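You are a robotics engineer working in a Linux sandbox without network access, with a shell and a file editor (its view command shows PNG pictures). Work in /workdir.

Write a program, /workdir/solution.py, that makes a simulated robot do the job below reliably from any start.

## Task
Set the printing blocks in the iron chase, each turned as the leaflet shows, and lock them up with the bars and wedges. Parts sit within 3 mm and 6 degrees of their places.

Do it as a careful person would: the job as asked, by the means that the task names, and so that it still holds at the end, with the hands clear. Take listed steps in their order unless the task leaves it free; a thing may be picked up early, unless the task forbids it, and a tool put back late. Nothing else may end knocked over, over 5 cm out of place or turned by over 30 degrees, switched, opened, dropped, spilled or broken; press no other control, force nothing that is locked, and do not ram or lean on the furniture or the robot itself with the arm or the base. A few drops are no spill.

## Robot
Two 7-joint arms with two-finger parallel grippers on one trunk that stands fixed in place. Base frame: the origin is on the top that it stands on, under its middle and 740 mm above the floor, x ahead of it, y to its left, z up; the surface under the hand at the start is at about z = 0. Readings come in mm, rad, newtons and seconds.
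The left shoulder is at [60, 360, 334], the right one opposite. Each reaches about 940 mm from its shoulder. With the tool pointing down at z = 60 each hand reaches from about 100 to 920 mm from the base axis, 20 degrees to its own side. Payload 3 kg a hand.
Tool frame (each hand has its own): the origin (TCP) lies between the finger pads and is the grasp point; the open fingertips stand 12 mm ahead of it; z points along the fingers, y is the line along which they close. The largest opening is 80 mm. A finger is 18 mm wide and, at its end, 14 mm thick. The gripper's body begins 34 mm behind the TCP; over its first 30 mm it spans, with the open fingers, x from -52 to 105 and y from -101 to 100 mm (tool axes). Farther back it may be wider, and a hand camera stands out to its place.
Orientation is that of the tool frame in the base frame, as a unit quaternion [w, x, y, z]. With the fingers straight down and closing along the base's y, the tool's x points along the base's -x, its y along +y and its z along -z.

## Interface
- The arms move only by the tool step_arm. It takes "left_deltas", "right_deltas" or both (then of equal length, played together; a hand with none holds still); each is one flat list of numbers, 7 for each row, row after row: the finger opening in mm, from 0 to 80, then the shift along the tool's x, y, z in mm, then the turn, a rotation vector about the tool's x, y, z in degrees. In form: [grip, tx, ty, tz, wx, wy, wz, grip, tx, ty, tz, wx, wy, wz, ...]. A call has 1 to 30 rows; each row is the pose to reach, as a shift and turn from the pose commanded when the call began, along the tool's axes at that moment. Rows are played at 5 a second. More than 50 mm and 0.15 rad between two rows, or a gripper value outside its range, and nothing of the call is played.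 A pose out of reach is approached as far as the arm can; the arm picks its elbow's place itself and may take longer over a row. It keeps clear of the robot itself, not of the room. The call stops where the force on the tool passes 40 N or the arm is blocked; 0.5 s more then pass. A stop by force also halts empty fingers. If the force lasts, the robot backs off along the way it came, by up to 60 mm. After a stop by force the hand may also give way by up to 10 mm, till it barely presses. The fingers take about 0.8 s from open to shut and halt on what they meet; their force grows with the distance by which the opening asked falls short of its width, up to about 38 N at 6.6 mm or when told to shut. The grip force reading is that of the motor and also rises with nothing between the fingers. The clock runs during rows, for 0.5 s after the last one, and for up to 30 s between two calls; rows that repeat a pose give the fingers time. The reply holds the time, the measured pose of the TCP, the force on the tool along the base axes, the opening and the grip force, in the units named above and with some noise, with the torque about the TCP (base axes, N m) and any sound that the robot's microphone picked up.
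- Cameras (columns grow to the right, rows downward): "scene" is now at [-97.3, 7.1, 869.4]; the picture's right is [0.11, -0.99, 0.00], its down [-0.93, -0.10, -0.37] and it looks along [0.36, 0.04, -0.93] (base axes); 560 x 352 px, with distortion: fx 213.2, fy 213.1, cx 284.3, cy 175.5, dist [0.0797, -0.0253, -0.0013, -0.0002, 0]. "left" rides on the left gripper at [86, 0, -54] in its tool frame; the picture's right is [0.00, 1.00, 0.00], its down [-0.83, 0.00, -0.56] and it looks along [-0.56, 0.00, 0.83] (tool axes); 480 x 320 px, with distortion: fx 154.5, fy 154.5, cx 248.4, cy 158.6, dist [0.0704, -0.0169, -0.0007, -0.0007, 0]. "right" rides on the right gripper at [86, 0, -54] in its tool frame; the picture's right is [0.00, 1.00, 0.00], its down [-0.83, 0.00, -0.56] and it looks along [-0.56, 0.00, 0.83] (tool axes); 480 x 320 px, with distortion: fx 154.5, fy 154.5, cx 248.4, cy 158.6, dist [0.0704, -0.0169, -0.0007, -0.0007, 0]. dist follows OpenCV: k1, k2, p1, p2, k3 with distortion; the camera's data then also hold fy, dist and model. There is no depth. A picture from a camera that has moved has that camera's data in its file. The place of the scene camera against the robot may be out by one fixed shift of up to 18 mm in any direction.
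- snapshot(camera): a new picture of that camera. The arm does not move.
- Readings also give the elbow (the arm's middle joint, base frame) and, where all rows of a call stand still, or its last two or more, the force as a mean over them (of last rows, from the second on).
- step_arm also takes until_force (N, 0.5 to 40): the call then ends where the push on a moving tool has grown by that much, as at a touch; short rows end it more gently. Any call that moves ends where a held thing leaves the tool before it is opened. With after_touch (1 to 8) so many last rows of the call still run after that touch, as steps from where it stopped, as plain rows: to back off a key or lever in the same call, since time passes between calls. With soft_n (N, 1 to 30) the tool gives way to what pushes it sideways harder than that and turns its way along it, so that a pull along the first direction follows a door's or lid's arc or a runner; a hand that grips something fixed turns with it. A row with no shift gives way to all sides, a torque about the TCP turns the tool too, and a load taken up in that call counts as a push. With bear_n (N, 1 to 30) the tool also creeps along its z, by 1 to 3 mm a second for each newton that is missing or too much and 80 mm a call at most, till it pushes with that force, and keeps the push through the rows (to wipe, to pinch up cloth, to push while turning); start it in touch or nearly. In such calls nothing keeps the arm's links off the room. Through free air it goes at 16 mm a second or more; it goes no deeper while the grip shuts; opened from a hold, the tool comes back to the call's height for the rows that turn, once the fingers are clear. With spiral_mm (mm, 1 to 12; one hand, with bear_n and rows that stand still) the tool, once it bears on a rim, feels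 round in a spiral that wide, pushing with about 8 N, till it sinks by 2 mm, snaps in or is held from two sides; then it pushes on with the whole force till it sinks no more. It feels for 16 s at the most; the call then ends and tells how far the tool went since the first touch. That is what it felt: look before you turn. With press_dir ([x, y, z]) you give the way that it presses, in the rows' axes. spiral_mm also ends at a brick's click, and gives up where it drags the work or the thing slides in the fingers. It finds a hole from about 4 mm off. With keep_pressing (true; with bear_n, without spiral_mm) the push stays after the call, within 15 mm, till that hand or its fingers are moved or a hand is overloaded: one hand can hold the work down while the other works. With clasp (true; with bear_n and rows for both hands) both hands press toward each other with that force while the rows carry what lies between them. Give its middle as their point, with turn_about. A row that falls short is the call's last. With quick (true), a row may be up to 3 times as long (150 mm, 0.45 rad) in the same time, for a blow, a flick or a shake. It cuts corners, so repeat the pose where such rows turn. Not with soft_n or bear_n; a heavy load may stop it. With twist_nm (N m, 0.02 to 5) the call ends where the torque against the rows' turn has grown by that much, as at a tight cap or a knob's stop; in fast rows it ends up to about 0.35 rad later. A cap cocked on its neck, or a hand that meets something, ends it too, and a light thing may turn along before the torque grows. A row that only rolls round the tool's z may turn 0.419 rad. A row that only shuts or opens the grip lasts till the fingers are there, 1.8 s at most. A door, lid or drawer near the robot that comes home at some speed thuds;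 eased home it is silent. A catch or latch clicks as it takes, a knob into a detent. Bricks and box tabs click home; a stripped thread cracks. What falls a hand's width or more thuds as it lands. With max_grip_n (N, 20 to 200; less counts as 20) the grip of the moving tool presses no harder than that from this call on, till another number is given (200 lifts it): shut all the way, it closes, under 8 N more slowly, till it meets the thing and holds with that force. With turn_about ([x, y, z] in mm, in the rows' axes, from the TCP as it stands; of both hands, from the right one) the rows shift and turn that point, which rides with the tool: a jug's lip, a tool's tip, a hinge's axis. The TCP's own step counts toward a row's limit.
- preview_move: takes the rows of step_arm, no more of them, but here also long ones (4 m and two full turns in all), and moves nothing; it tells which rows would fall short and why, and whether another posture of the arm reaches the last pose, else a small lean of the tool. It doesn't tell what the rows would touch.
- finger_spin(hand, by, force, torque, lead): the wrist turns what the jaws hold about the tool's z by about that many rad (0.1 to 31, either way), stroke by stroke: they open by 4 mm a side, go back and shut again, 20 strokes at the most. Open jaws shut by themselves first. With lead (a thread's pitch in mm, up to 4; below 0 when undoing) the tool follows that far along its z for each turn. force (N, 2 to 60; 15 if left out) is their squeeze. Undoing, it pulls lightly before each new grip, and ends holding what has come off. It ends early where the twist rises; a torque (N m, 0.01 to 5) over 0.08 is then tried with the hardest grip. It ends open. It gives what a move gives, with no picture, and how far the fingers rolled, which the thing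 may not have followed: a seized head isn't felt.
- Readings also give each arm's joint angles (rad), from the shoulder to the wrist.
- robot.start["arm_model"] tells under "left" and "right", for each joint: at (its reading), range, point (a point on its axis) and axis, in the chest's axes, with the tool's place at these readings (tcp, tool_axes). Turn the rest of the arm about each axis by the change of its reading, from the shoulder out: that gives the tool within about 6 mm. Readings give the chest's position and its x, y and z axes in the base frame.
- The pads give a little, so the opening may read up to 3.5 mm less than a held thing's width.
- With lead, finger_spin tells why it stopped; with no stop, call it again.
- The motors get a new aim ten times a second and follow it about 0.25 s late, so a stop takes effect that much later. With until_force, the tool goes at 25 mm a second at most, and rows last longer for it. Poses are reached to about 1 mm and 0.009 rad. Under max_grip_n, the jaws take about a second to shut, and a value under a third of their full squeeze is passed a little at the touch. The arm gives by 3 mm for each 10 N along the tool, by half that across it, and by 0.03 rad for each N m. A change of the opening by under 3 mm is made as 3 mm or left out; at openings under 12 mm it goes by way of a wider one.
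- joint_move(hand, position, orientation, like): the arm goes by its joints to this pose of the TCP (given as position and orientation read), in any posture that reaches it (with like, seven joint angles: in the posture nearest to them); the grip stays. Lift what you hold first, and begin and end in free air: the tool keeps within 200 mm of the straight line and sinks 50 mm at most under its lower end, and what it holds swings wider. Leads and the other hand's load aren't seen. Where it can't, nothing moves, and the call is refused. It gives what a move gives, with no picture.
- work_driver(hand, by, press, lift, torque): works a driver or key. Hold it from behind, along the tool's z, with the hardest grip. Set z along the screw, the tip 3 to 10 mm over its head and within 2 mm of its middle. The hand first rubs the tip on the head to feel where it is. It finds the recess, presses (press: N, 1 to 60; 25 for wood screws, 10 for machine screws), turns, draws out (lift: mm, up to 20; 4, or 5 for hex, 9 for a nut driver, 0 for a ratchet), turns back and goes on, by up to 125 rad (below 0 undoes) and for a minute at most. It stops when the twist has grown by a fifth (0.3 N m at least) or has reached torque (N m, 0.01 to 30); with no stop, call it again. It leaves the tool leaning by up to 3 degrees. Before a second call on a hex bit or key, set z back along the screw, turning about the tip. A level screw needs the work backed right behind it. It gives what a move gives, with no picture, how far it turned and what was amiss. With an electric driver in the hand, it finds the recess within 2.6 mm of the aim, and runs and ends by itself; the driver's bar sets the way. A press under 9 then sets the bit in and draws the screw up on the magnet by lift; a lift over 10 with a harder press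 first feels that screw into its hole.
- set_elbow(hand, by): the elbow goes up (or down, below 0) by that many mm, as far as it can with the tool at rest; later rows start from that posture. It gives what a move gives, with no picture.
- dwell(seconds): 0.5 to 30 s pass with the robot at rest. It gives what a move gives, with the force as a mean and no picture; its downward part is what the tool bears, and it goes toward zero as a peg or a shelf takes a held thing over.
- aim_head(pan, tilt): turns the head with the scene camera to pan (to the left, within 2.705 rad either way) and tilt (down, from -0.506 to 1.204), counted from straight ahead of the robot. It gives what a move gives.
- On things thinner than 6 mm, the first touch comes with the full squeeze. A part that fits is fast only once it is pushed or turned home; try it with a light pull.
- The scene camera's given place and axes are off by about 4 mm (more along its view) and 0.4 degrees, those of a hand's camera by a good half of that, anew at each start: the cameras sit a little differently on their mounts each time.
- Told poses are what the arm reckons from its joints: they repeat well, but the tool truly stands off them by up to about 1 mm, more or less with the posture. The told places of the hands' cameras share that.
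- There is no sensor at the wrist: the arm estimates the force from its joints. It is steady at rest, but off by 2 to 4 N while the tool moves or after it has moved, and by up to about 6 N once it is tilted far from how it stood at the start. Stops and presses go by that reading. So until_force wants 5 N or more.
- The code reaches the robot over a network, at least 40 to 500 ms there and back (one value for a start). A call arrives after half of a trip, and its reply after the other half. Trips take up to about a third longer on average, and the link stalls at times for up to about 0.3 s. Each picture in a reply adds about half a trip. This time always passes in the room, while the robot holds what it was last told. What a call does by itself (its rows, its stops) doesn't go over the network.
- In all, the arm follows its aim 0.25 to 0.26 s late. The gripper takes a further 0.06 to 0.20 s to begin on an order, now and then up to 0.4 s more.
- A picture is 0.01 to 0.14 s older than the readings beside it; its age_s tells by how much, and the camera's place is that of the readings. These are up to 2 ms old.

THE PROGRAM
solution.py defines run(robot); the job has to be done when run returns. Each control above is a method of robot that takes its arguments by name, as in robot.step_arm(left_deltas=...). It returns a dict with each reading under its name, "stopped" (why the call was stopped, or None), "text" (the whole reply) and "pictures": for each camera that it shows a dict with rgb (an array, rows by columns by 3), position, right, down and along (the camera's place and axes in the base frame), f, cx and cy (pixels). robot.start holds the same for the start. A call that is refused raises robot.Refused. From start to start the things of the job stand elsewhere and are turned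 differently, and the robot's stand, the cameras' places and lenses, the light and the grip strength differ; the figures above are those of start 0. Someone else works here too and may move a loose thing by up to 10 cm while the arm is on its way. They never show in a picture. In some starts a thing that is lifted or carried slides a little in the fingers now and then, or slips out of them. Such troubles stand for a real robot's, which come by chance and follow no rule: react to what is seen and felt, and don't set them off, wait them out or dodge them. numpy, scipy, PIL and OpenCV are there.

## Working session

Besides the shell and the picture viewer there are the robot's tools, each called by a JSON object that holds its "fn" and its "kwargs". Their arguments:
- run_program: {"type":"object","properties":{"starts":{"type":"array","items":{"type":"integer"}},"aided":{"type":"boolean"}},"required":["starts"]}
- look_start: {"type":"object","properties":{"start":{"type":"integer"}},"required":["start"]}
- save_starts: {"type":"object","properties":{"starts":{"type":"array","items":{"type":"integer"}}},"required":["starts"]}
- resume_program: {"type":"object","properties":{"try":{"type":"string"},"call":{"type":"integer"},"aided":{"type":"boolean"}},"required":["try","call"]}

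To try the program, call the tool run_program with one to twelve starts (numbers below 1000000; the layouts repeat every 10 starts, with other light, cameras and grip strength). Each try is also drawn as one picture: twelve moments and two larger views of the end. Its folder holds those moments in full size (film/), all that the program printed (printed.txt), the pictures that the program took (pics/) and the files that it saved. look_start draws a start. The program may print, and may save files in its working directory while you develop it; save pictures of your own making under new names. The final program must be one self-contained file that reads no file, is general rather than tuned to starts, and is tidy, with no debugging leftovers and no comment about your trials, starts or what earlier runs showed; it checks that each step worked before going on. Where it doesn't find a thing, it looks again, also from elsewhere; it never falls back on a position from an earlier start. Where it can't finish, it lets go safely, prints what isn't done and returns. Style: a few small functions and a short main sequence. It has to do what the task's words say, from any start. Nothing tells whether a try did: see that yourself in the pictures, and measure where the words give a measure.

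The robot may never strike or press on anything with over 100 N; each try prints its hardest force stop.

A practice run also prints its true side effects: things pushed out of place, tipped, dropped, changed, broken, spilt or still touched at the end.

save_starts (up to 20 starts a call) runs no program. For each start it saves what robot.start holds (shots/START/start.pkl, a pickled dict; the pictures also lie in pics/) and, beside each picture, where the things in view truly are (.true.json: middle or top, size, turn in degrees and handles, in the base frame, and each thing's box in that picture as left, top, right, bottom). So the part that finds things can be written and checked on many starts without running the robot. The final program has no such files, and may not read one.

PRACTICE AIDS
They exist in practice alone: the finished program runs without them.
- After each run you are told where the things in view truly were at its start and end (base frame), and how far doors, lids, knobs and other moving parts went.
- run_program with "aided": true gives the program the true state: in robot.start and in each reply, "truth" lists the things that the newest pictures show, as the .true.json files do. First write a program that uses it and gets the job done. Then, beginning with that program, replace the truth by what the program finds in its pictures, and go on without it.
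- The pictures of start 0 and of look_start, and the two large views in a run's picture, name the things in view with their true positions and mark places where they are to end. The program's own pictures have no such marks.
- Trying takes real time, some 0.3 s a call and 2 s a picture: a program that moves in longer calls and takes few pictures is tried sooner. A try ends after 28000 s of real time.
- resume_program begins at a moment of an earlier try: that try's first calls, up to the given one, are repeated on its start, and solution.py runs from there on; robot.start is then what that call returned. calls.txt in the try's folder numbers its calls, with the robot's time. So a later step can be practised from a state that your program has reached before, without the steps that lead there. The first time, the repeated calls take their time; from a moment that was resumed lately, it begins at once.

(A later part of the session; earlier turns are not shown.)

```bash
cd /workdir; ls; ls dev runs; wc -l dev/p*.py; cat dev/p1_geometry.py dev/p2_vision.py
```

```text
__pycache__
dev
pics
runs
shots
solution.py
start0
v
dev:
build.sh
cam.py
collect.py
data.py
kin.py
layouts.py
log.py
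mkcal.py
mont.py
p1_geometry.py
p2_vision.py
p3_arm.py
p4_cell.py
p5_plans.py
p6_job.py
probe.py
probe2.py
probe_data.py
show.sh
t1.py
t10.py
t11.py
t2.py
t3.py
t4.py
t5.py
t6.py
t7.py
t8.py
t9.py
touch.py

runs:
002_start1
003_start0
004_start0
005_start0
006_start1
006_start2
006_start3
006_start4
006_start5
006_start6
006_start7
006_start8
006_start9
007_start2
008_start0
009_start0
009_start6
010_start6
011_start6
012_start6
013_start6
014_start0
014_start6
  131 dev/p1_geometry.py
  284 dev/p2_vision.py
  250 dev/p3_arm.py
  172 dev/p4_cell.py
  140 dev/p5_plans.py
  203 dev/p6_job.py
   29 dev/probe.py
   10 dev/probe2.py
    2 dev/probe_data.py
 1221 total
"""Sets the printing blocks in the chase as the leaflet shows and locks them up.

Lengths are in mm, angles of frames in degrees, joint angles in rad. Poses are 4 x 4 matrices.
"""
from collections import Counter, namedtuple
from contextlib import suppress
from itertools import combinations, product

import cv2
import numpy as np
from scipy import ndimage
from scipy.sparse.csgraph import dijkstra
from scipy.spatial.transform import Rotation

inv = np.linalg.inv
RNG = np.random.default_rng(0)


class Trouble(Exception):
    """A step did not work out."""


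class Lost(Trouble):
    """A part is not where it was thought to be."""

    def __init__(self, part, how):
        super().__init__(f"a {part.kind} {how}")
        self.part = part


# ---------------------------------------------------------------- geometry

def frame(x=0, y=0, z=0, yaw=0, pitch=0, roll=0):
    """A pose, or a stack of poses if arrays are given."""
    v = np.stack(np.broadcast_arrays(x, y, z, yaw, pitch, roll), -1).astype(float)
    pose = np.zeros(v.shape[:-1] + (4, 4))
    pose[..., :3, :3] = Rotation.from_euler("ZYX", v[..., 3:], degrees=True).as_matrix()
    pose[..., :3, 3], pose[..., 3, 3] = v[..., :3], 1
    return pose


def apply(pose, points):
    return np.asarray(points, float) @ np.swapaxes(pose[..., :3, :3], -1, -2) + pose[..., None, :3, 3]


def raised(pose, mm):
    return frame(z=mm) @ pose


def heading(pose):
    return np.degrees(np.arctan2(pose[1, 0], pose[0, 0]))


def difference(a, b):
    """The shift and the rotation vector from pose a to pose b, in a's axes."""
    step = inv(a) @ b
    return step[:3, 3], Rotation.from_matrix(step[:3, :3]).as_rotvec(degrees=True)


def close(a, b, mm, degrees):
    shift, turn = difference(a, b)
    return np.linalg.norm(shift) <= mm and np.linalg.norm(turn) <= degrees


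def grid(*axes):
    return np.stack(np.meshgrid(*axes, indexing="ij"), -1).reshape(-1, len(axes)).astype(float)


class Box:
    def __init__(self, pose, size):
        self.pose, self.half = pose, np.array(size) / 2

    def distance(self, points):
        out = np.abs((points - self.pose[:3, 3]) @ self.pose[:3, :3]) - self.half
        return np.linalg.norm(np.maximum(out, 0), axis=-1) + np.minimum(out.max(-1), 0)

    def hides(self, eye, points, margin):
        """Whether the box, grown by the margin, lies between the eye and each point."""
        eye, points = apply(inv(self.pose), [eye]), apply(inv(self.pose), points)
        cuts = (np.array([[[-1]], [[1]]]) * (self.half + margin) - eye) / (points - eye + 1e-9)
        enter, leave = cuts.min(0).max(1), cuts.max(0).min(1)
        return (enter < leave) & (enter < 1) & (leave > 0)


DOWN = frame(pitch=180)


# ---------------------------------------------------------------- the job

# The chase's frame lies on the table under its middle, x to the far side and y to the left.
INNER, OUTER = np.array([175.5, 221]) / 2, np.array([210, 255]) / 2
FLOOR, RIM = 6, 18
NOTCH_WIDTH, NOTCH_DEPTH = 31, 5.5
NEAR_NOTCHES, RIGHT_NOTCH = (65.0, -25.6), 19.7
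LEAFLETS, LEAFLET_LEAN = ((422, 302), (303, 264)), 29

BLOCKS = ("leaf", "petal", "ring", "wave")
SIZES = {"short bar": (134, 14, 14), "long bar": (218, 14, 14), "wedge": (30, 30, 25), **dict.fromkeys(BLOCKS, (45, 45, 28))}
SAME_AFTER = {"leaf": 90, "petal": 360, "ring": 90, "wave": 360, "short bar": 180, "long bar": 180, "wedge": 90}
# The ranges of hue and warmth that a part's top shows.
TINTS = {"leaf": ((-1, -.3), (.1, 1)), "petal": ((.17, .8), (.25, 1.3)), "ring": ((.18, .7), (-.2, .45)),
         "wave": ((-.05, .17), (-.35, .35)), "wedge": ((-.01, .2), (.25, 1.1)),
         "short bar": ((-.25, .02), (.17, 1.1)), "long bar": ((-.25, .02), (.17, 1.1))}

# The leaflet's rows, from the far one on, each from the left: kind and turn.
PATTERN = [[("leaf", 0), ("petal", 180), ("petal", 90), ("leaf", 0)],
           [("ring", 0), ("petal", -90), ("petal", 0), ("ring", 0)],
           [("wave", 0), ("wave", 0), ("wave", 0), ("wave", 0)]]


class Part(Box):
    def __init__(self, kind, pose):
        super().__init__(pose, SIZES[kind])
        self.kind, self.rating = kind, 0

    def poses_alike(self):
        return self.pose @ frame(yaw=np.arange(0, 360, SAME_AFTER[self.kind]))

    def nearest_alike(self, pose):
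        """Of the poses that look the same as this part's, the one that is turned least from the given one."""
        return max(self.poses_alike(), key=lambda alike: alike[:3, 0] @ pose[:3, 0])


def places():
    """Every part at its place in the chase's frame, in the leaflet's order."""
    far, left = INNER
    spots = [(kind, far - 22.5 - 45 * r, left - 22.5 - 45 * c, turn)
             for r, row in enumerate(PATTERN) for c, (kind, turn) in enumerate(row)]
    spots += [("short bar", far - 67.5, left - 187, 0), ("long bar", far - 142, 0, 90)]
    spots += [("wedge", far - 165, y, 0) for y in NEAR_NOTCHES] + [("wedge", RIGHT_NOTCH, left - 210.2, 90)]
    return [Part(kind, frame(x, y, FLOOR + SIZES[kind][2] / 2, turn)) for kind, x, y, turn in spots]


# ---------------------------------------------------------------- pictures

class View:
    """A hand camera's picture, with what the gripper hides of it."""

    def __init__(self, picture, tool, opening, mount):
        self.lens, self.image, self.blurred = picture, picture["rgb"].astype(np.float32), {}
        self.tool, correction = tool, tool @ mount @ inv(tool)
        self.eye = apply(correction, [picture["position"]])[0]
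        self.axes = np.array([picture["right"], picture["down"], picture["along"]]) @ correction[:3, :3].T
        self.cover = [Box(tool @ frame(z=-70), (48, 204, 72))]
        for side in (-1, 1):
            self.cover += [Box(tool @ frame(0, side * (opening / 2 + 7), 3), (18, 14, 18)),
                           Box(tool @ frame(0, side * (opening / 2 + 17), -20), (21, 20, 30))]

    def pixels(self, points):
        local = (points - self.eye) @ self.axes.T
        x, y = np.moveaxis(np.clip(local[..., :2] / np.maximum(local[..., 2:], 1), -1.75, 1.75), -1, 0)
        k1, k2, p1, p2, k3 = self.lens["dist"]
        r = np.minimum(x * x + y * y, 3.2)
        gain = 1 + r * (k1 + r * (k2 + r * k3))
        return np.stack([self.lens["cx"] + self.lens["f"] * (x * gain + 2 * p1 * x * y + p2 * (r + 2 * x * x)),
                         self.lens["cy"] + self.lens["fy"] * (y * gain + 2 * p2 * x * y + p1 * (r + 2 * y * y))], -1)

    def colours(self, pixels, blur):
        if blur not in self.blurred:
            self.blurred[blur] = cv2.GaussianBlur(self.image, (0, 0), blur)
        at = pixels.astype(np.float32).reshape(len(pixels), -1, 2)
        found = cv2.remap(self.blurred[blur], at, None, cv2.INTER_CUBIC, borderMode=cv2.BORDER_REPLICATE)
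        return np.maximum(found, 0).reshape(pixels.shape[:-1] + (3,))

    def sees(self, points, boxes=(), margin=1):
        flat = points.reshape(-1, 3)
        pixels = self.pixels(flat)
        seen = ((pixels > 2) & (pixels < np.array(self.image.shape[1::-1]) - 3)).all(1)
        for box, grow in [(b, 1.5) for b in self.cover] + [(b, margin) for b in boxes]:
            seen &= ~box.hides(self.eye, flat, grow)
        return seen.reshape(points.shape[:-1])

    def plane(self, xs, ys, z, blur):
        """The colours on a level grid, and its points."""
        points = grid(xs, ys, [z]).reshape(len(xs), len(ys), 3)
        return self.colours(self.pixels(points), blur), points

    def grain(self, point):
        """The size of a pixel at this point."""
        return max((point - self.eye) @ self.axes[2], 40) / self.lens["f"]


def tint(colours):
    """Hue (green to purple) and warmth (blue to orange); the light changes mostly the warmth."""
    red, green, blue = np.moveaxis(np.log(colours + 8), -1, 0)
    return .8 * red + .6 * blue - 1.4 * green, .6 * red - .8 * blue + .2 * green


def coloured_like(kind, colours):
    hue, warmth = tint(colours)
    (h0, h1), (w0, w1) = TINTS[kind]
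    return (h0 < hue) & (hue < h1) & (w0 < warmth) & (warmth < w1)


def ink(kind, x, y):
    """Where a block's face is inked."""
    big, small = np.maximum(abs(x), abs(y)), np.minimum(abs(x), abs(y))
    if kind == "leaf":
        leaves = big - small < 9.5 * np.sin(np.pi * np.minimum((big + small + 3) / 40, 1))
        return leaves | (np.hypot(big - 15.8, small) < 2.5)
    if kind == "ring":
        return (abs(np.hypot(x, y) - 18) < 2) | (np.hypot(big - 7.9, small) < 5.3)
    if kind == "wave":
        lower = np.hypot(x + 22.7, abs(y) - 22.5)
        radius = np.where(lower < 24.4, lower, np.hypot(x + 5, y))
        return (radius < 22.5) & (radius % 6.3 < 3.7)
    radius, off = np.hypot(x - 22.7, y - 22.7), abs(np.arctan2(22.7 - y, 22.7 - x) % (np.pi / 8) - np.pi / 16)
    along, across = radius * np.cos(off) - 34.8, radius * np.sin(off)
    return (radius < 9.9) | (radius > 12.6) & (along < 0) & (across < 6 + .19 * along) | (np.hypot(along, across) < 6)


def face_shade(kind, points, blur):
    """How light a block's face is at these points, when blurred by so many mm."""
    x, y = np.mgrid[-32:32.1:.5, -32:32.1:.5]
    shade = np.where(np.maximum(abs(x), abs(y)) > 22.5, .1, 1. - ink(kind, x, y))
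    return ndimage.map_coordinates(ndimage.gaussian_filter(shade, 2 * blur), (points[..., :2].T + 32) * 2, order=1).T


def print_rating(view, kind, pose, boxes, blur):
    """A function that rates poses of a block near this one by the likeness of its print."""
    points = grid(np.linspace(-21, 21, 20), np.linspace(-21, 21, 20), [14.5])
    points = points[view.sees(apply(pose, points), boxes)]
    if len(points) < 240:
        return None
    near = np.exp(-np.sum((points[:, None] - points) ** 2, -1) / (60 * blur ** 2))

    def detail(values):
        values = values - values @ (near / near.sum(0))
        return values / (np.linalg.norm(values, axis=-1, keepdims=True) + .05)
    wanted = detail(np.log(face_shade(kind, points * 1.02, .85 * blur * view.grain(pose[:3, 3])) + .5))
    return lambda poses: detail(np.log(view.colours(view.pixels(apply(poses, points)), blur - .6)[..., 1] + 10)) @ wanted


def chase_edges(eye):
    """The chase's outer edge, and the top and foot of the inner walls that face the eye."""
    (x, y), half, deep = INNER, NOTCH_WIDTH / 2, NOTCH_DEPTH
    line = [(x, y), (-x, y)]
    for at in NEAR_NOTCHES:
        line += [(-x, at + half), (-x - deep, at + half), (-x - deep, at - half), (-x, at - half)]
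    line += [(-x, -y), (RIGHT_NOTCH - half, -y), (RIGHT_NOTCH - half, -y - deep),
             (RIGHT_NOTCH + half, -y - deep), (RIGHT_NOTCH + half, -y), (x, -y), (x, y)]
    edges = []
    for a, b in zip(np.array(line), np.array(line[1:])):
        inward = (b - a)[::-1] * [-1, 1] / np.linalg.norm(b - a)
        if inward @ (eye[:2] - a) > .15 * eye[2]:
            edges += [(np.r_[a, z], np.r_[b, z]) for z in (FLOOR, RIM)]
    corners = np.c_[OUTER * [(1, 1), (-1, 1), (-1, -1), (1, -1), (1, 1)], np.full(5, RIM)]
    return edges + list(zip(corners, corners[1:]))


def box_edges(kind, eye):
    """The edges of a part's faces that face the eye; a wedge's tapered foot is left out."""
    corners, edges = grid(*[(-1, 1)] * 3) * (np.array(SIZES[kind]) - .4) / 2, []
    corners[::2, 2] += 5.5 * (kind == "wedge")
    for a, b in combinations(corners, 2):
        if (a != b).sum() == 1 and ((eye - a) * np.sign(a))[a == b].max() > .1 * np.linalg.norm(eye):
            edges.append((a, b))
    return edges


def edge_rating(view, kind, pose, boxes, blur):
    """A function that rates poses near this one by the contrast along the edges that are in sight."""
    eye, pieces = apply(inv(pose), [view.eye])[0], []
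    for a, b in chase_edges(eye) if kind == "chase" else box_edges(kind, eye):
        count = int(np.ceil(np.sqrt(np.linalg.norm(b - a) / 6)))
        pieces += list(np.linspace(a, b, 4 * count + 2)[1:-1].reshape(count, 4, 3))
    pieces = np.reshape(pieces, (-1, 4, 3))
    pieces = pieces[view.sees(apply(pose, pieces), boxes).all(1)]
    if len(pieces) < 6:
        return None
    pixels = view.pixels(apply(pose, pieces))
    across = (pixels[:, -1:] - pixels[:, :1])[..., ::-1] * [1, -1]
    across *= blur / (np.linalg.norm(across, axis=-1, keepdims=True) + 1e-6)
    light = view.colours(pixels, 6).mean((1, 2)) + 20

    def rate(poses):
        at = view.pixels(apply(poses, pieces.reshape(-1, 3))).reshape(len(poses), -1, 4, 2)
        step = (view.colours(at + across, blur) - view.colours(at - across, blur)).mean(2)
        contrast = np.linalg.norm(step, axis=-1) / light
        return (contrast / (contrast + .5)).mean(1)
    return rate


def climb(rate, spread, rounds, count=80):
    """The best rated values within about this spread, and their rating."""
    tries = RNG.uniform(-1, 1, (4 * count, len(spread))) * spread
    for _ in range(rounds):
        ratings = rate(tries)
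        best = tries[np.argsort(-ratings)[:count // 6]]
        mix = RNG.normal(size=(count, len(best))) / np.sqrt(len(best))
        tries = np.vstack([best[:1], best[:4].mean(0) + 1.2 * mix @ (best - best[0])])
    return best[0], ratings.max()


def fit(view, kind, pose, boxes, slack):
    """The pose that the view shows within the slack (x, y, z, yaw, pitch, roll) of this one, and its rating."""
    rating, slack = 0, np.array(slack, float)
    rater, rounds, count = (print_rating, 6, 42) if kind in BLOCKS else (edge_rating, 9, 80)
    for blur, spread in ((2.0, slack), (1.0, np.minimum(slack, 2.5))):
        rate = rater(view, kind, pose, boxes, blur)
        if not rate:
            return pose, 0
        best, rating = climb(lambda tries: rate(pose @ frame(*tries.T)), spread, rounds, count)
        pose = pose @ frame(*best)
    return pose, rating


def find_chase(view):
    """The chase's pose, and its rating, in a view from high up: it is grey where the table around it is blue."""
    colours, points = view.plane(np.arange(90, 520, 2), np.arange(-450, 450, 2), RIM, 1)
    warmth = tint(colours)[1]
    grey = np.clip(warmth - np.median(warmth), 0, .12)
    shape = np.pad(np.ones(OUTER.astype(int), np.float32), 10)
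    _, _, _, (j, i) = cv2.minMaxLoc(cv2.matchTemplate(grey, shape, cv2.TM_CCOEFF))
    x, y, _ = points[i + len(shape) // 2, j + len(shape.T) // 2]
    return fit(view, "chase", frame(x, y), (), (4, 4, 0, 6, 0, 0))


def calibrate(views, chase):
    """The correction of a camera's mount, and the chase's pose, that agree best with views from all round."""
    mount = np.eye(4)
    for blur, mm, tilt in ((2.5, 6, 0), (1.5, 2, 0), (1, .7, .3)):
        raters = [(edge_rating(view, "chase", chase, (), blur), view.tool) for view in views]

        def poses(values):
            x, y, z, pitch, roll, *place = values.T
            return mount @ frame(x, y, z, 0, pitch, roll), chase @ frame(place[0], place[1], 0, place[2])

        def rate(tries):
            mounts, chases = poses(tries)
            return np.mean([rater(tool @ inv(tool @ mounts) @ chases) for rater, tool in raters], 0)
        best, rating = climb(rate, (mm, mm, mm, tilt, tilt, mm, mm, mm / 2), 20, 120)
        mount, chase = poses(best)
    return mount, chase, rating


def find_leaflet(views, width, length):
    """A box behind a leaflet's leaning front, which is lighter than what lies around it, and its rating."""
    def outline(grow):
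        y, z = np.array([[-1, 1, 1, -1, -1], [-1, -1, 1, 1, -1]]) * [[width / 2 + grow], [length / 2 + grow]]
        corners = np.c_[0 * y, y, z + length / 2]
        return np.linspace(corners[:-1], corners[1:], 12)[1:-1].reshape(-1, 3)

    def rate(spots, reach):
        points = apply(frame(*spots.T[:2], 0, spots[:, 2], LEAFLET_LEAN), np.vstack([outline(-reach), outline(reach)]))
        light = np.log([view.colours(view.pixels(points), 1)[..., 0] + 10 for view in views])
        return np.clip(light[..., :40] - light[..., 40:], -.5, .5).mean((0, 2))
    spots = grid(np.arange(440, 640, 8), np.arange(-600, 601, 12), np.arange(-20, 21, 4))
    spot = spots[np.concatenate([rate(some, 9) for some in np.array_split(spots, 20)]).argmax()]
    best, rating = climb(lambda tries: rate(spot + tries, 4), (8, 12, 4), 8)
    x, y, yaw = spot + best
    return Box(frame(x, y, 0, yaw, LEAFLET_LEAN) @ frame(60, 0, length / 2), (120, width, length)), rating


def guess_blocks(view, kind, xs, ys):
    """Poses on a 2 mm grid where colour and print are roughly those of a block of this kind."""
    colours, _ = view.plane(xs, ys, 28, 1)
    picture, yaws = np.log(colours[..., 1] + 10), np.arange(0, SAME_AFTER[kind], 10)
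    patch = grid(np.arange(-26, 27, 2), np.arange(-26, 27, 2), [0]).reshape(27, 27, 3)
    shapes = [np.log(face_shade(kind, apply(frame(yaw=-yaw), patch), 2.5) + .5) for yaw in yaws]
    likeness = np.array([cv2.matchTemplate(picture, np.float32(shape), cv2.TM_CCOEFF_NORMED) for shape in shapes])
    best = likeness.max(0) * coloured_like(kind, cv2.blur(colours, (15, 15))[13:-13, 13:-13])
    return [frame(xs[i + 13], ys[j + 13], 14, yaws[likeness[:, i, j].argmax()])
            for i, j in np.argwhere((best == ndimage.maximum_filter(best, 15)) & (best > .56))]


def guess_wood(view, kind, xs, ys, boxes):
    """Poses on a 2 mm grid where patches have the colour and roughly the size of a bar or wedge."""
    length, width, height = SIZES[kind]
    colours, points = view.plane(xs, ys, height / 2, .7)
    wood = coloured_like(kind, colours)
    wood[wood] = view.sees(points[wood], boxes, 3)
    patches, count = ndimage.label(ndimage.binary_opening(wood, np.ones((4, 4))))
    for patch in range(1, count + 1):
        centre, sides, turn = cv2.minAreaRect(np.float32(points[patches == patch][:, :2]))
        if .8 * length < max(sides) < length + 2.2 * height and .6 * width < min(sides) < width + 1.6 * height:
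            turn += 90 * (sides[1] > sides[0])
            yield from frame(*centre, height / 2, turn + np.arange(0, 90 if kind == "wedge" else 1, 18))


def measure(view, kind, pose, boxes, slack):
    """The part that the view shows near this pose, with a rating that is above 1 where it is surely one."""
    pose, rating = fit(view, kind, pose, boxes, slack)
    part = Part(kind, pose)
    span = np.linspace(-.7, .7, 9)
    top = apply(pose, grid(span, span, [1]) * part.half)
    seen = view.sees(top, boxes)
    colours = view.colours(view.pixels(top), .7)
    coloured = seen.mean() > .5 and coloured_like(kind, colours[seen].mean(0))
    beyond = apply(pose, grid([-1, 1], [-.3, .3], [1]) * (part.half + [10, 0, 0]))
    beyond = beyond[view.sees(beyond - [0, 0, .1], boxes) & ~part.hides(view.eye, beyond + 30 * (beyond - view.eye), 2)]
    longer = "bar" in kind and len(beyond) and coloured_like(kind, view.colours(view.pixels(beyond), .7)).any()
    part.rating = rating / (.67 if kind in BLOCKS else .25) * coloured * (not longer)
    return part


def find_parts(view, kinds, middle, reach, boxes):
    """The parts that a view shows on the table, within a reach (x, y) of a point."""
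    xs, ys = (np.arange(-r, r, 2) + m for m, r in zip(middle, reach))
    found = []
    for kind in sorted(kinds, key=lambda kind: kind not in BLOCKS):
        guesses = guess_blocks(view, kind, xs, ys) if kind in BLOCKS else guess_wood(view, kind, xs, ys, boxes + found)
        parts = [measure(view, kind, pose, boxes, (5, 5, 0, 10, 0, 0)) for pose in guesses]
        found = best_apart(found + parts)
    return found


def best_apart(parts):
    """The best rated of these parts, leaving out doubtful ones and those that overlap a better one."""
    kept = []
    for part in sorted(parts, key=lambda part: (part.kind != "long bar", -part.rating)):
        inner = apply(part.pose, grid(np.linspace(-.8, .8, 15), [-.5, .5], [0]) * part.half)
        if part.rating > 1 and all(other.distance(inner).min() > 0 for other in kept):
            kept.append(part)
    return kept
```

```bash
cd /workdir; cat dev/p3_arm.py dev/p4_cell.py
```

```text
# ---------------------------------------------------------------- arms

def balls(radius, *axes):
    points = grid(*axes)
    return np.c_[points, np.full(len(points), radius)]


# The gripper's body, its rear box and its camera as balls (x, y, z, radius) in the tool's frame.
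GRIPPER = np.vstack([balls(26, [0], np.linspace(-82, 82, 7), [-54]), balls(38, [0], np.linspace(-70, 70, 5), [-82]),
                     balls(21, [-38], [-18, 0, 18], [-52, -72]),
                     [[86, 0, -54, 26], [62, 0, -88, 20], [40, 0, -112, 22], [0, 0, -125, 62]]])


def finger_balls(opening):
    one = np.vstack([balls(4, [-6, 0, 6], [4, 12], [9, 3, -3]), balls(9, [-3, 3], [13], [-11]),
                     balls(11, [-2, 2], [17], [-24])]) + [0, opening / 2, 0, 0]
    return np.vstack([one, one * [1, -1, 1, 1]])


def load_balls(part, held):
    """Balls along the lower edges of a part that is held at this pose in the tool's frame."""
    x, y, z = part.half - 2
    ring = balls(4, np.linspace(-x, x, 2 + int(x / 7)), np.linspace(-y, y, 2 + int(y / 7)), [-z])
    return np.c_[apply(held, ring[:, :3]), ring[:, 3]]


class Chain:
    """One arm's kinematics and its links as balls."""

    def __init__(self, model, chest):
        self.zero = np.array(model["at"])
        self.low, self.high = np.array(model["range"]).T
        self.point, self.axis = np.array(model["point"]) + chest, np.array(model["axis"])
        self.axis /= np.linalg.norm(self.axis, axis=1, keepdims=True)
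        self.tool = frame(*(np.array(model["tcp"]) + chest))
        self.tool[:3, :3] = Rotation.from_matrix(np.transpose(model["tool_axes"])).as_matrix()
        self.shoulder, self.mirror = self.point[0], np.sign(self.axis[0, 2])
        shoulder, _, upper, elbow, wrist, _, flange = self.point
        fore = self.axis[4] * np.sign(self.axis[4] @ (elbow - wrist))
        plate = self.axis[5] * self.mirror
        links = [(0, shoulder + s * self.axis[1], 62) for s in (-70, 0, 70)]
        links += [(1, shoulder + t * (upper - shoulder), 66) for t in (.25, .5, .75)]
        links += [(2, elbow + s * self.axis[3], 62) for s in (-55, 0, 55)]
        links += [(4, wrist + s * fore, 62) for s in (300, 220)] + [(4, wrist + 140 * fore + 50 * plate, 56)]
        links += [(4, wrist + s * fore + 80 * plate, 48) for s in (70, 0)] + [(5, wrist, 58)]
        links += [(5, flange - s * self.tool[:3, 2], 52) for s in (60, 110)]
        self.link, self.centre, self.radius = map(np.array, zip(*links))

    def frames(self, q):
        """For a stack of postures, how each link has moved."""
        out = np.tile(np.eye(4), (len(q), 7, 1, 1))
        turns = Rotation.from_rotvec(((q - self.zero)[..., None] * self.axis).reshape(-1, 3))
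        out[..., :3, :3] = turns.as_matrix().reshape(-1, 7, 3, 3)
        out[..., :3, 3] = self.point - (out[..., :3, :3] @ self.point[..., None])[..., 0]
        for j in range(1, 7):
            out[:, j] = out[:, j - 1] @ out[:, j]
        return out

    def forward(self, q):
        return self.frames(np.atleast_2d(q))[:, 6] @ self.tool

    def balls(self, q, extra):
        """The centres and radii of the links' balls, then of the gripper's and the extra ones."""
        frames, hand = self.frames(q), np.vstack([GRIPPER, extra])
        links = apply(frames[:, self.link], self.centre[:, None])[:, :, 0]
        return (np.concatenate([links, apply(frames[:, 6] @ self.tool, hand[:, :3])], 1),
                np.r_[self.radius, hand[:, 3]])

    def solve(self, goal, q, rounds=25):
        """Postures for the goal from these first guesses, and which of them reach it."""
        for _ in range(rounds):
            frames = self.frames(q)
            tool = frames[:, 6] @ self.tool
            axes = (frames[..., :3, :3] @ self.axis[..., None])[..., 0]
            lever = tool[:, None, :3, 3] - apply(frames, self.point[:, None])[:, :, 0]
            jacobian = np.concatenate([np.cross(axes, lever) / 300, axes], 2)
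            turn = Rotation.from_matrix(goal[..., :3, :3] @ np.swapaxes(tool[:, :3, :3], 1, 2)).as_rotvec()
            miss = np.c_[(goal[..., :3, 3] - tool[:, :3, 3]) / 300, turn]
            if np.abs(miss).max() < 1e-4:
                break
            square = np.swapaxes(jacobian, 1, 2) @ jacobian + 5e-4 * np.eye(6)
            step = (jacobian @ np.linalg.solve(square, miss[..., None]))[..., 0]
            step /= np.maximum(1, np.abs(step).max(1, keepdims=True) / .5)
            q = np.clip(q + step, self.low + .07, self.high - .07)
        return q, np.linalg.norm(miss, axis=1) < 2e-3

    def guesses(self, goal):
        away = goal[:3, 3] - self.shoulder
        azimuth = np.arctan2(away[1], away[0])
        roll = (self.mirror * (azimuth - np.arctan2(-goal[0, 1], goal[1, 1])) + .8 + np.pi) % (2 * np.pi) - np.pi - .8
        return np.array([[self.mirror * azimuth - swing, .2, swing, 2.3, twist, .7, roll + whole]
                         for swing, twist, whole in product((0, -.8, .8), (0, -1, 1), (0, -2 * np.pi * np.sign(roll)))])

    def strain(self, q):
        """How far postures are from an easy one: elbow up, wrist straight, joints off their ends."""
        room = np.minimum(q - self.low, self.high - q)
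        return np.abs(q[:, 2]) * .5 + np.abs(q[:, 4]) + 6 * np.maximum(.25 - room, 0).sum(1)

    def parked(self, facing):
        """The posture with the hand high and ahead, and the shoulder's narrow side turned to a point."""
        away = facing[:2] - self.shoulder[:2]
        turn = self.mirror * ((np.arctan2(away[1], away[0]) + np.pi / 2) % np.pi - np.pi / 2)
        return np.array([turn, -.12, -turn, 1.85, 0, 1.34, 0])


def robot_boxes():
    """The camera post, its head facing ahead, and the feet of both arms."""
    boxes = [Box(frame(z=22), (96, 96, 46)), Box(frame(z=65), (140, 74, 44)), Box(frame(-20, 0, 92), (220, 58, 28)),
             Box(frame(-92, 0, 485, pitch=-11.3), (74, 34, 790)), Box(frame(-130, 0, 870), (140, 120, 100))]
    for y in (360, -360):
        boxes += [Box(frame(0, y, 10), (190, 192, 20)), Box(frame(-10, y, 55), (150, 150, 110))]
        boxes += [Box(frame(60, y, z, turn), (2 * r, .83 * r, height))
                  for z, height, r in ((30, 60, 76), (150, 300, 62)) for turn in (0, 45, 90, 135)]
    return boxes


def room(centres, radii, boxes):
    """For each set of balls, the least gap to the table and the boxes."""
    gaps = [(centres[..., 2] - radii).min(1)]
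    low, high = centres.min(0) - radii[:, None], centres.max(0) + radii[:, None]
    for box in boxes:
        reach = np.abs(box.pose[:3, :3]) @ box.half + 30
        near = ((low < box.pose[:3, 3] + reach) & (high > box.pose[:3, 3] - reach)).all(1)
        if near.any():
            gaps.append((box.distance(centres[:, near]) - radii[near]).min(1))
    return np.min(gaps, 0)


def clearance(chain, q, extra, boxes, other):
    """The least gap for each posture: to the table, the boxes, the other arm's balls and the arm itself."""
    centres, radii = chain.balls(q, extra)
    gaps = [room(centres[:, 6:], radii[6:], boxes)]
    for (a, ra), (b, rb) in (((centres[:, 3:], radii[3:]), other),
                             ((centres[:, 12:], radii[12:]), (centres[:, :6], radii[:6]))):
        square = (a * a).sum(-1)[..., None] + (b * b).sum(-1)[:, None] - 2 * a @ np.swapaxes(b, 1, 2)
        gaps.append((np.sqrt(np.maximum(square, 0)) - ra[:, None] - rb).min((1, 2)))
    return np.min(gaps, 0)


class Arm:
    """One arm's readings and moves."""

    def __init__(self, robot, hand, readings):
        self.robot, self.hand, self.readings = robot, hand, readings
        self.chain = Chain(readings["arm_model"][hand], np.array(readings["chest position"]))
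        self.grip, self.mount, self.chase, self.held = 80, np.eye(4), None, None

    def read(self, name):
        return np.array(self.readings[f"{self.hand}_{name}"])

    def pose(self):
        pose = frame(*self.read("position"))
        pose[:3, :3] = Rotation.from_quat(self.read("orientation"), scalar_first=True).as_matrix()
        return pose

    def view(self):
        picture = self.robot.snapshot(camera=self.hand)["pictures"][self.hand]
        return View(picture, self.pose(), self.read("opening"), self.mount)

    def holds(self, part):
        return abs(self.read("opening") - SIZES[part.kind][1] + .5) < 3.5

    def note(self, reply):
        """Takes in a reply; False if its call was stopped."""
        self.readings.update(reply)
        if self.held and not self.holds(self.held):
            part, self.held = self.held, None
            raise Lost(part, "slipped out of the fingers")
        return not reply["stopped"]

    def rows(self, poses):
        rows = [np.r_[self.grip, np.r_[difference(self.pose(), pose)]] for pose in poses]
        return {f"{self.hand}_deltas": np.ravel(rows).tolist()}

    def play(self, poses, **options):
        return self.note(self.robot.step_arm(**self.rows(poses), **options))

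    def move(self, *goals, speed=80, **options):
        """Moves in straight lines through the goals; False if it is stopped or falls short."""
        poses, last = [], self.pose()
        for goal in goals:
            shift, turn = difference(last, goal)
            count = int(max(np.linalg.norm(shift) * 5 / speed, np.linalg.norm(turn) / 7)) + 1
            for share in np.arange(1, count + 1) / count:
                step = frame(*shift * share)
                step[:3, :3] = Rotation.from_rotvec(turn * share, degrees=True).as_matrix()
                poses.append(last @ step)
            last = goal
        parts = np.array_split(poses, (len(poses) + 29) // 30)
        return all(self.play(some, **options) for some in parts) and close(self.pose(), last, 6, 3)

    def set_grip(self, opening):
        if opening != self.grip:
            self.grip = opening
            self.play([self.pose()] * 2)

    def swing(self, q):
        """Goes by the joints to this posture. Close to the robot's body that is refused: there it goes in steps."""
        start = self.read("joint angles")
        for share in (1, .8, .5):
            like = start + share * (q - start)
            goal = self.chain.forward(like)[0]
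            turn = Rotation.from_matrix(goal[:3, :3]).as_quat(scalar_first=True)
            with suppress(self.robot.Refused):
                self.note(self.robot.joint_move(hand=self.hand, position=goal[:3, 3].tolist(),
                                                orientation=turn.tolist(), like=like.tolist()))
                arrived = close(self.pose(), goal, 6, 3)
                if share == 1 or not arrived:
                    return arrived
                break
        poses = self.chain.forward(np.linspace(self.read("joint angles"), q, 8)[1:])
        with suppress(self.robot.Refused):
            return "fall short" not in self.robot.preview_move(**self.rows(poses))["text"] and self.move(*poses)
        return False


def find_route(chain, start, goal, gap):
    """Postures to go through so that straight joint moves keep clear; gap(postures) tells how clear."""
    nodes = np.array([start, goal])
    for spread in (0, 6, 25, 70, 140):
        if spread:
            share = RNG.choice([0, 0, .25, .5, .75, 1, 1], 50)[:, None]
            between = start + share * (goal - start)
            shifts = frame(*RNG.normal(0, spread, (2, 50)), RNG.uniform(0, 50 + 2 * spread, 50))
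            poses = shifts @ chain.forward(between)
            vias, _ = chain.solve(poses, between, 8)
            nodes = np.vstack([nodes, vias[gap(vias) > 15]])
        room = np.minimum(gap(nodes), 12)
        tools = chain.forward(nodes)[:, :3, 3]
        span = np.linalg.norm(tools[:, None] - tools, axis=2) + 120 * np.linalg.norm(nodes[:, None] - nodes, axis=2)
        cost, checked = span + 150, set()
        for _ in range(80):
            before = dijkstra(cost, indices=0, return_predecessors=True)[1]
            if before[1] < 0:
                break
            route = [1]
            while route[0]:
                route.insert(0, before[route[0]])
            for a, b in set(zip(route, route[1:])) - checked:
                share = np.linspace(0, 1, int(span[a, b] / 15) + 3)
                need = np.minimum(room[a] + .1 * span[a, b] * share, room[b] + .1 * span[a, b] * (1 - share))
                if (gap(nodes[a] + share[:, None] * (nodes[b] - nodes[a])) < np.minimum(need, 12) - 2).any():
                    cost[a, b] = cost[b, a] = 0
                    break
                checked.add((a, b))
            else:
                return nodes[route[1:]]
    return None


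# ---------------------------------------------------------------- the workplace

HOVER = 50
NO_BALLS = np.zeros((0, 4))


class Cell:
    """What is known of the workplace, and moves that keep clear of it."""

    def __init__(self, robot):
        self.robot, self.readings = robot, dict(robot.start)
        self.arms = [Arm(robot, hand, self.readings) for hand in ("left", "right")]
        self.chase, self.loose, self.laid, self.rim, self.failed = frame(300), [], [], [], []
        self.fixed = robot_boxes() + [Box(frame(800, 0, 500), (100, 3000, 1000))]
        self.leaflets = [Box(frame(620, 0, 135), (280, 1600, 270))]

    def other(self, arm):
        return self.arms[arm is self.arms[0]]

    def boxes(self, but=None):
        return self.fixed + self.leaflets + self.rim + [part for part in self.loose + self.laid if part is not but]

    def gap(self, arm, extra, boxes, rest):
        other = self.other(arm).chain.balls(rest[None], finger_balls(80))
        return lambda q: clearance(arm.chain, q, extra, boxes, other)

    def posture(self, arm, poses, extra, boxes, margin=2.5, guess=None):
        """The easiest posture at the first pose from which the arm gets clear through them all, or None."""
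        poses, hand = np.array(poses), np.vstack([GRIPPER, extra])
        tried = any(arm is failed and close(above, poses[0], 8, 8) for failed, above in self.failed)
        if tried or room(apply(poses, hand[:, :3]), hand[:, 3], boxes).min() < min(margin, 2.5):
            return None
        gap = self.gap(arm, extra, boxes, self.other(arm).chain.parked(poses[0][:3, 3]))
        q, good = arm.chain.solve(poses[0], arm.chain.guesses(poses[0]) if guess is None else guess[None])
        first = q = q[good]
        for pose in poses:
            if len(q):
                q, good = arm.chain.solve(pose, q, 8)
                good &= gap(q) > margin
                first, q = first[good], q[good]
        return first[arm.chain.strain(first).argmin()] if len(q) else None

    def awkwardness(self, arm, q):
        """How strained a posture is, and how close it comes to the robot's body."""
        rest = self.other(arm).chain.parked(arm.chain.forward(q)[0, :3, 3])
        gap = self.gap(arm, NO_BALLS, self.fixed, rest)(q[None])[0]
        return arm.chain.strain(q[None])[0] + max(30 - gap, 0) / 8

    def swing(self, arm, q, load=NO_BALLS):
        """Takes one arm to a posture, above all that may lie on the table."""
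        if np.abs(q - arm.read("joint angles")).max() < .02:
            return
        boxes = self.boxes() + [Box(frame(300, 0, 17), (900, 1800, 34))]
        extra = np.vstack([finger_balls(arm.read("opening")), load])
        gap = self.gap(arm, extra, boxes, self.other(arm).read("joint angles"))
        for _ in range(2):
            route = find_route(arm.chain, arm.read("joint angles"), q, gap)
            if route is not None and all(arm.swing(via) for via in route):
                return
        self.failed.append((arm, arm.chain.forward(q)[0]))
        raise Trouble(f"the {arm.hand} arm finds no way")

    def travel(self, arm, q, load=NO_BALLS):
        """Takes this arm to a posture, with the other one parked out of its way."""
        other = self.other(arm)
        now, rest = other.read("joint angles"), other.chain.parked(arm.chain.forward(q)[0, :3, 3])
        at_rest = np.abs(now - rest)[[1, 3]].max() < .1
        in_way = np.abs(now - rest).max() > .1 and self.gap(arm, NO_BALLS, [], now)(q[None]) < 45
        if in_way or not at_rest:
            if np.linalg.norm(arm.pose()[:2, 3] - other.chain.shoulder[:2]) < 280:
                aside = frame(320, .25 * arm.chain.shoulder[1], 120) @ DOWN
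                self.swing(arm, self.posture(arm, [aside], NO_BALLS, []), load)
            self.swing(other, rest)
        self.swing(arm, q, load)

    def overview(self, y, tilt, turn=0):
        """A view from high above the table at this y, or None if no arm gets there."""
        pose = frame(340, y, 330, turn, tilt) @ DOWN
        for arm in self.arms[::1 if y > -100 else -1]:
            q = self.posture(arm, [pose], finger_balls(80), self.boxes())
            if q is not None:
                with suppress(Trouble):
                    self.travel(arm, q)
                    return arm.view()

    def in_chase(self, pose, margin=0):
        return Box(self.chase, (*2 * INNER, 200)).distance(pose[:3, 3]) < margin

    def missing(self):
        return Counter(part.kind for part in places()) - Counter(part.kind for part in self.loose + self.laid)

    def take_in(self, view):
        """Brings the loose parts up to date from a view."""
        middle = np.clip(view.eye[1], self.chase[1, 3] - 200, self.chase[1, 3] + 200)
        kinds = {part.kind for part in self.loose} | set(self.missing())
        found = find_parts(view, kinds, (280, middle), (360, 400), self.fixed + self.leaflets + self.rim + self.laid)
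        for part in found:
            if self.in_chase(part.pose):
                part.pose = fit(view, part.kind, raised(part.pose, FLOOR), self.boxes(), (5, 5, 0, 3, 0, 0))[0]
        self.loose = best_apart(found + [part for part in self.loose if not gone(view, part, found, self.boxes(part))])

    def search(self, y):
        """Looks from one place after another, from near this y on, till no part is missing."""
        spots = [(self.chase[1, 3] + side, tilt, turn) for turn in (0, 35, -35)
                 for side in (0, 350, -350, 180, -180, 470, -470) for tilt in (34, 5)]
        for spot in sorted(spots, key=lambda spot: abs(spot[0] - y) + 20 * abs(spot[2])):
            if not self.missing():
                return
            view = self.overview(*spot)
            if view:
                self.take_in(view)


def gone(view, part, found, boxes):
    """Whether a view shows bare table where a part was, or the part is among the ones found."""
    top = apply(part.pose, grid([-.6, 0, .6], [-.3, .3], [1]) * part.half)
    if view.sees(top, boxes + [other for other in found if other.distance(part.pose[:3, 3]) > 0]).all():
        return measure(view, part.kind, part.pose, boxes, (6, 6, 0, 5, 0, 0)).rating < .7
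    return False


def find_the_chase(cell):
    for y, tilt in product((0, 180, -180), (34, 20)):
        view = cell.overview(y, tilt)
        chase, rating = find_chase(view) if view else (None, 0)
        if rating > .27:
            return chase
    raise Trouble("the chase is not to be seen")


def calibrate_arm(cell, arm):
    """Rolls the hand above the chase to learn how its camera sits and where the chase is for this arm."""
    away = cell.chase[:2, 3] - arm.chain.shoulder[:2]
    for shift in np.outer([0, 30, 60, -40, 90], away / np.linalg.norm(away)):
        poses = frame(*cell.chase[:2, 3] + shift, 115, np.arange(0, 360, 30)) @ DOWN
        q = next((q for q in (cell.posture(arm, [pose], finger_balls(80), cell.boxes()) for pose in poses) if q is not None), None)
        if q is None:
            continue
        views = []
        for q[6] in np.arange(-2, 2) * np.pi / 2:
            cell.travel(arm, q)
            views.append(arm.view())
        mount, chase, rating = calibrate(views, cell.chase)
        if rating > .38:
            arm.mount, arm.chase, cell.chase = mount, chase, chase
            return
    raise Trouble(f"the {arm.hand} camera does not show the chase clearly")


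def survey(cell):
    """Finds the chase, the leaflets and all parts, and calibrates both hand cameras."""
    for arm in cell.arms:
        arm.move(raised(arm.pose(), max(400 - arm.pose()[2, 3], 1)), speed=200)
    cell.readings.update(cell.robot.aim_head(pan=0, tilt=1.1))
    cell.chase = find_the_chase(cell)
    cell.fixed.append(Box(cell.chase @ frame(0, 760, 500), (2000, 100, 1000)))
    for arm in cell.arms:
        calibrate_arm(cell, arm)
    for side, (dx, dy) in product((-1, 1), np.eye(2)):
        middle, thick = side * (INNER + OUTER) / 2, OUTER - INNER
        size = (*np.where([dx, dy], thick, 2 * OUTER), RIM)
        cell.rim.append(Box(cell.chase @ frame(dx * middle[0], dy * middle[1], RIM / 2), size))
    spots = [(cell.chase[1, 3] + side, tilt) for side in (-350, 0, 350) for tilt in (34, 0)]
    views = [view for view in (cell.overview(*spot) for spot in spots) if view]
    leaflets = [find_leaflet([view for view in views if view.axes[2, 0] > .3], *size) for size in LEAFLETS]
    if min(rating for _, rating in leaflets) > .2:
        cell.leaflets = [box for box, _ in leaflets]
    for view in views:
        cell.take_in(view)
    cell.search(cell.chase[1, 3])
```

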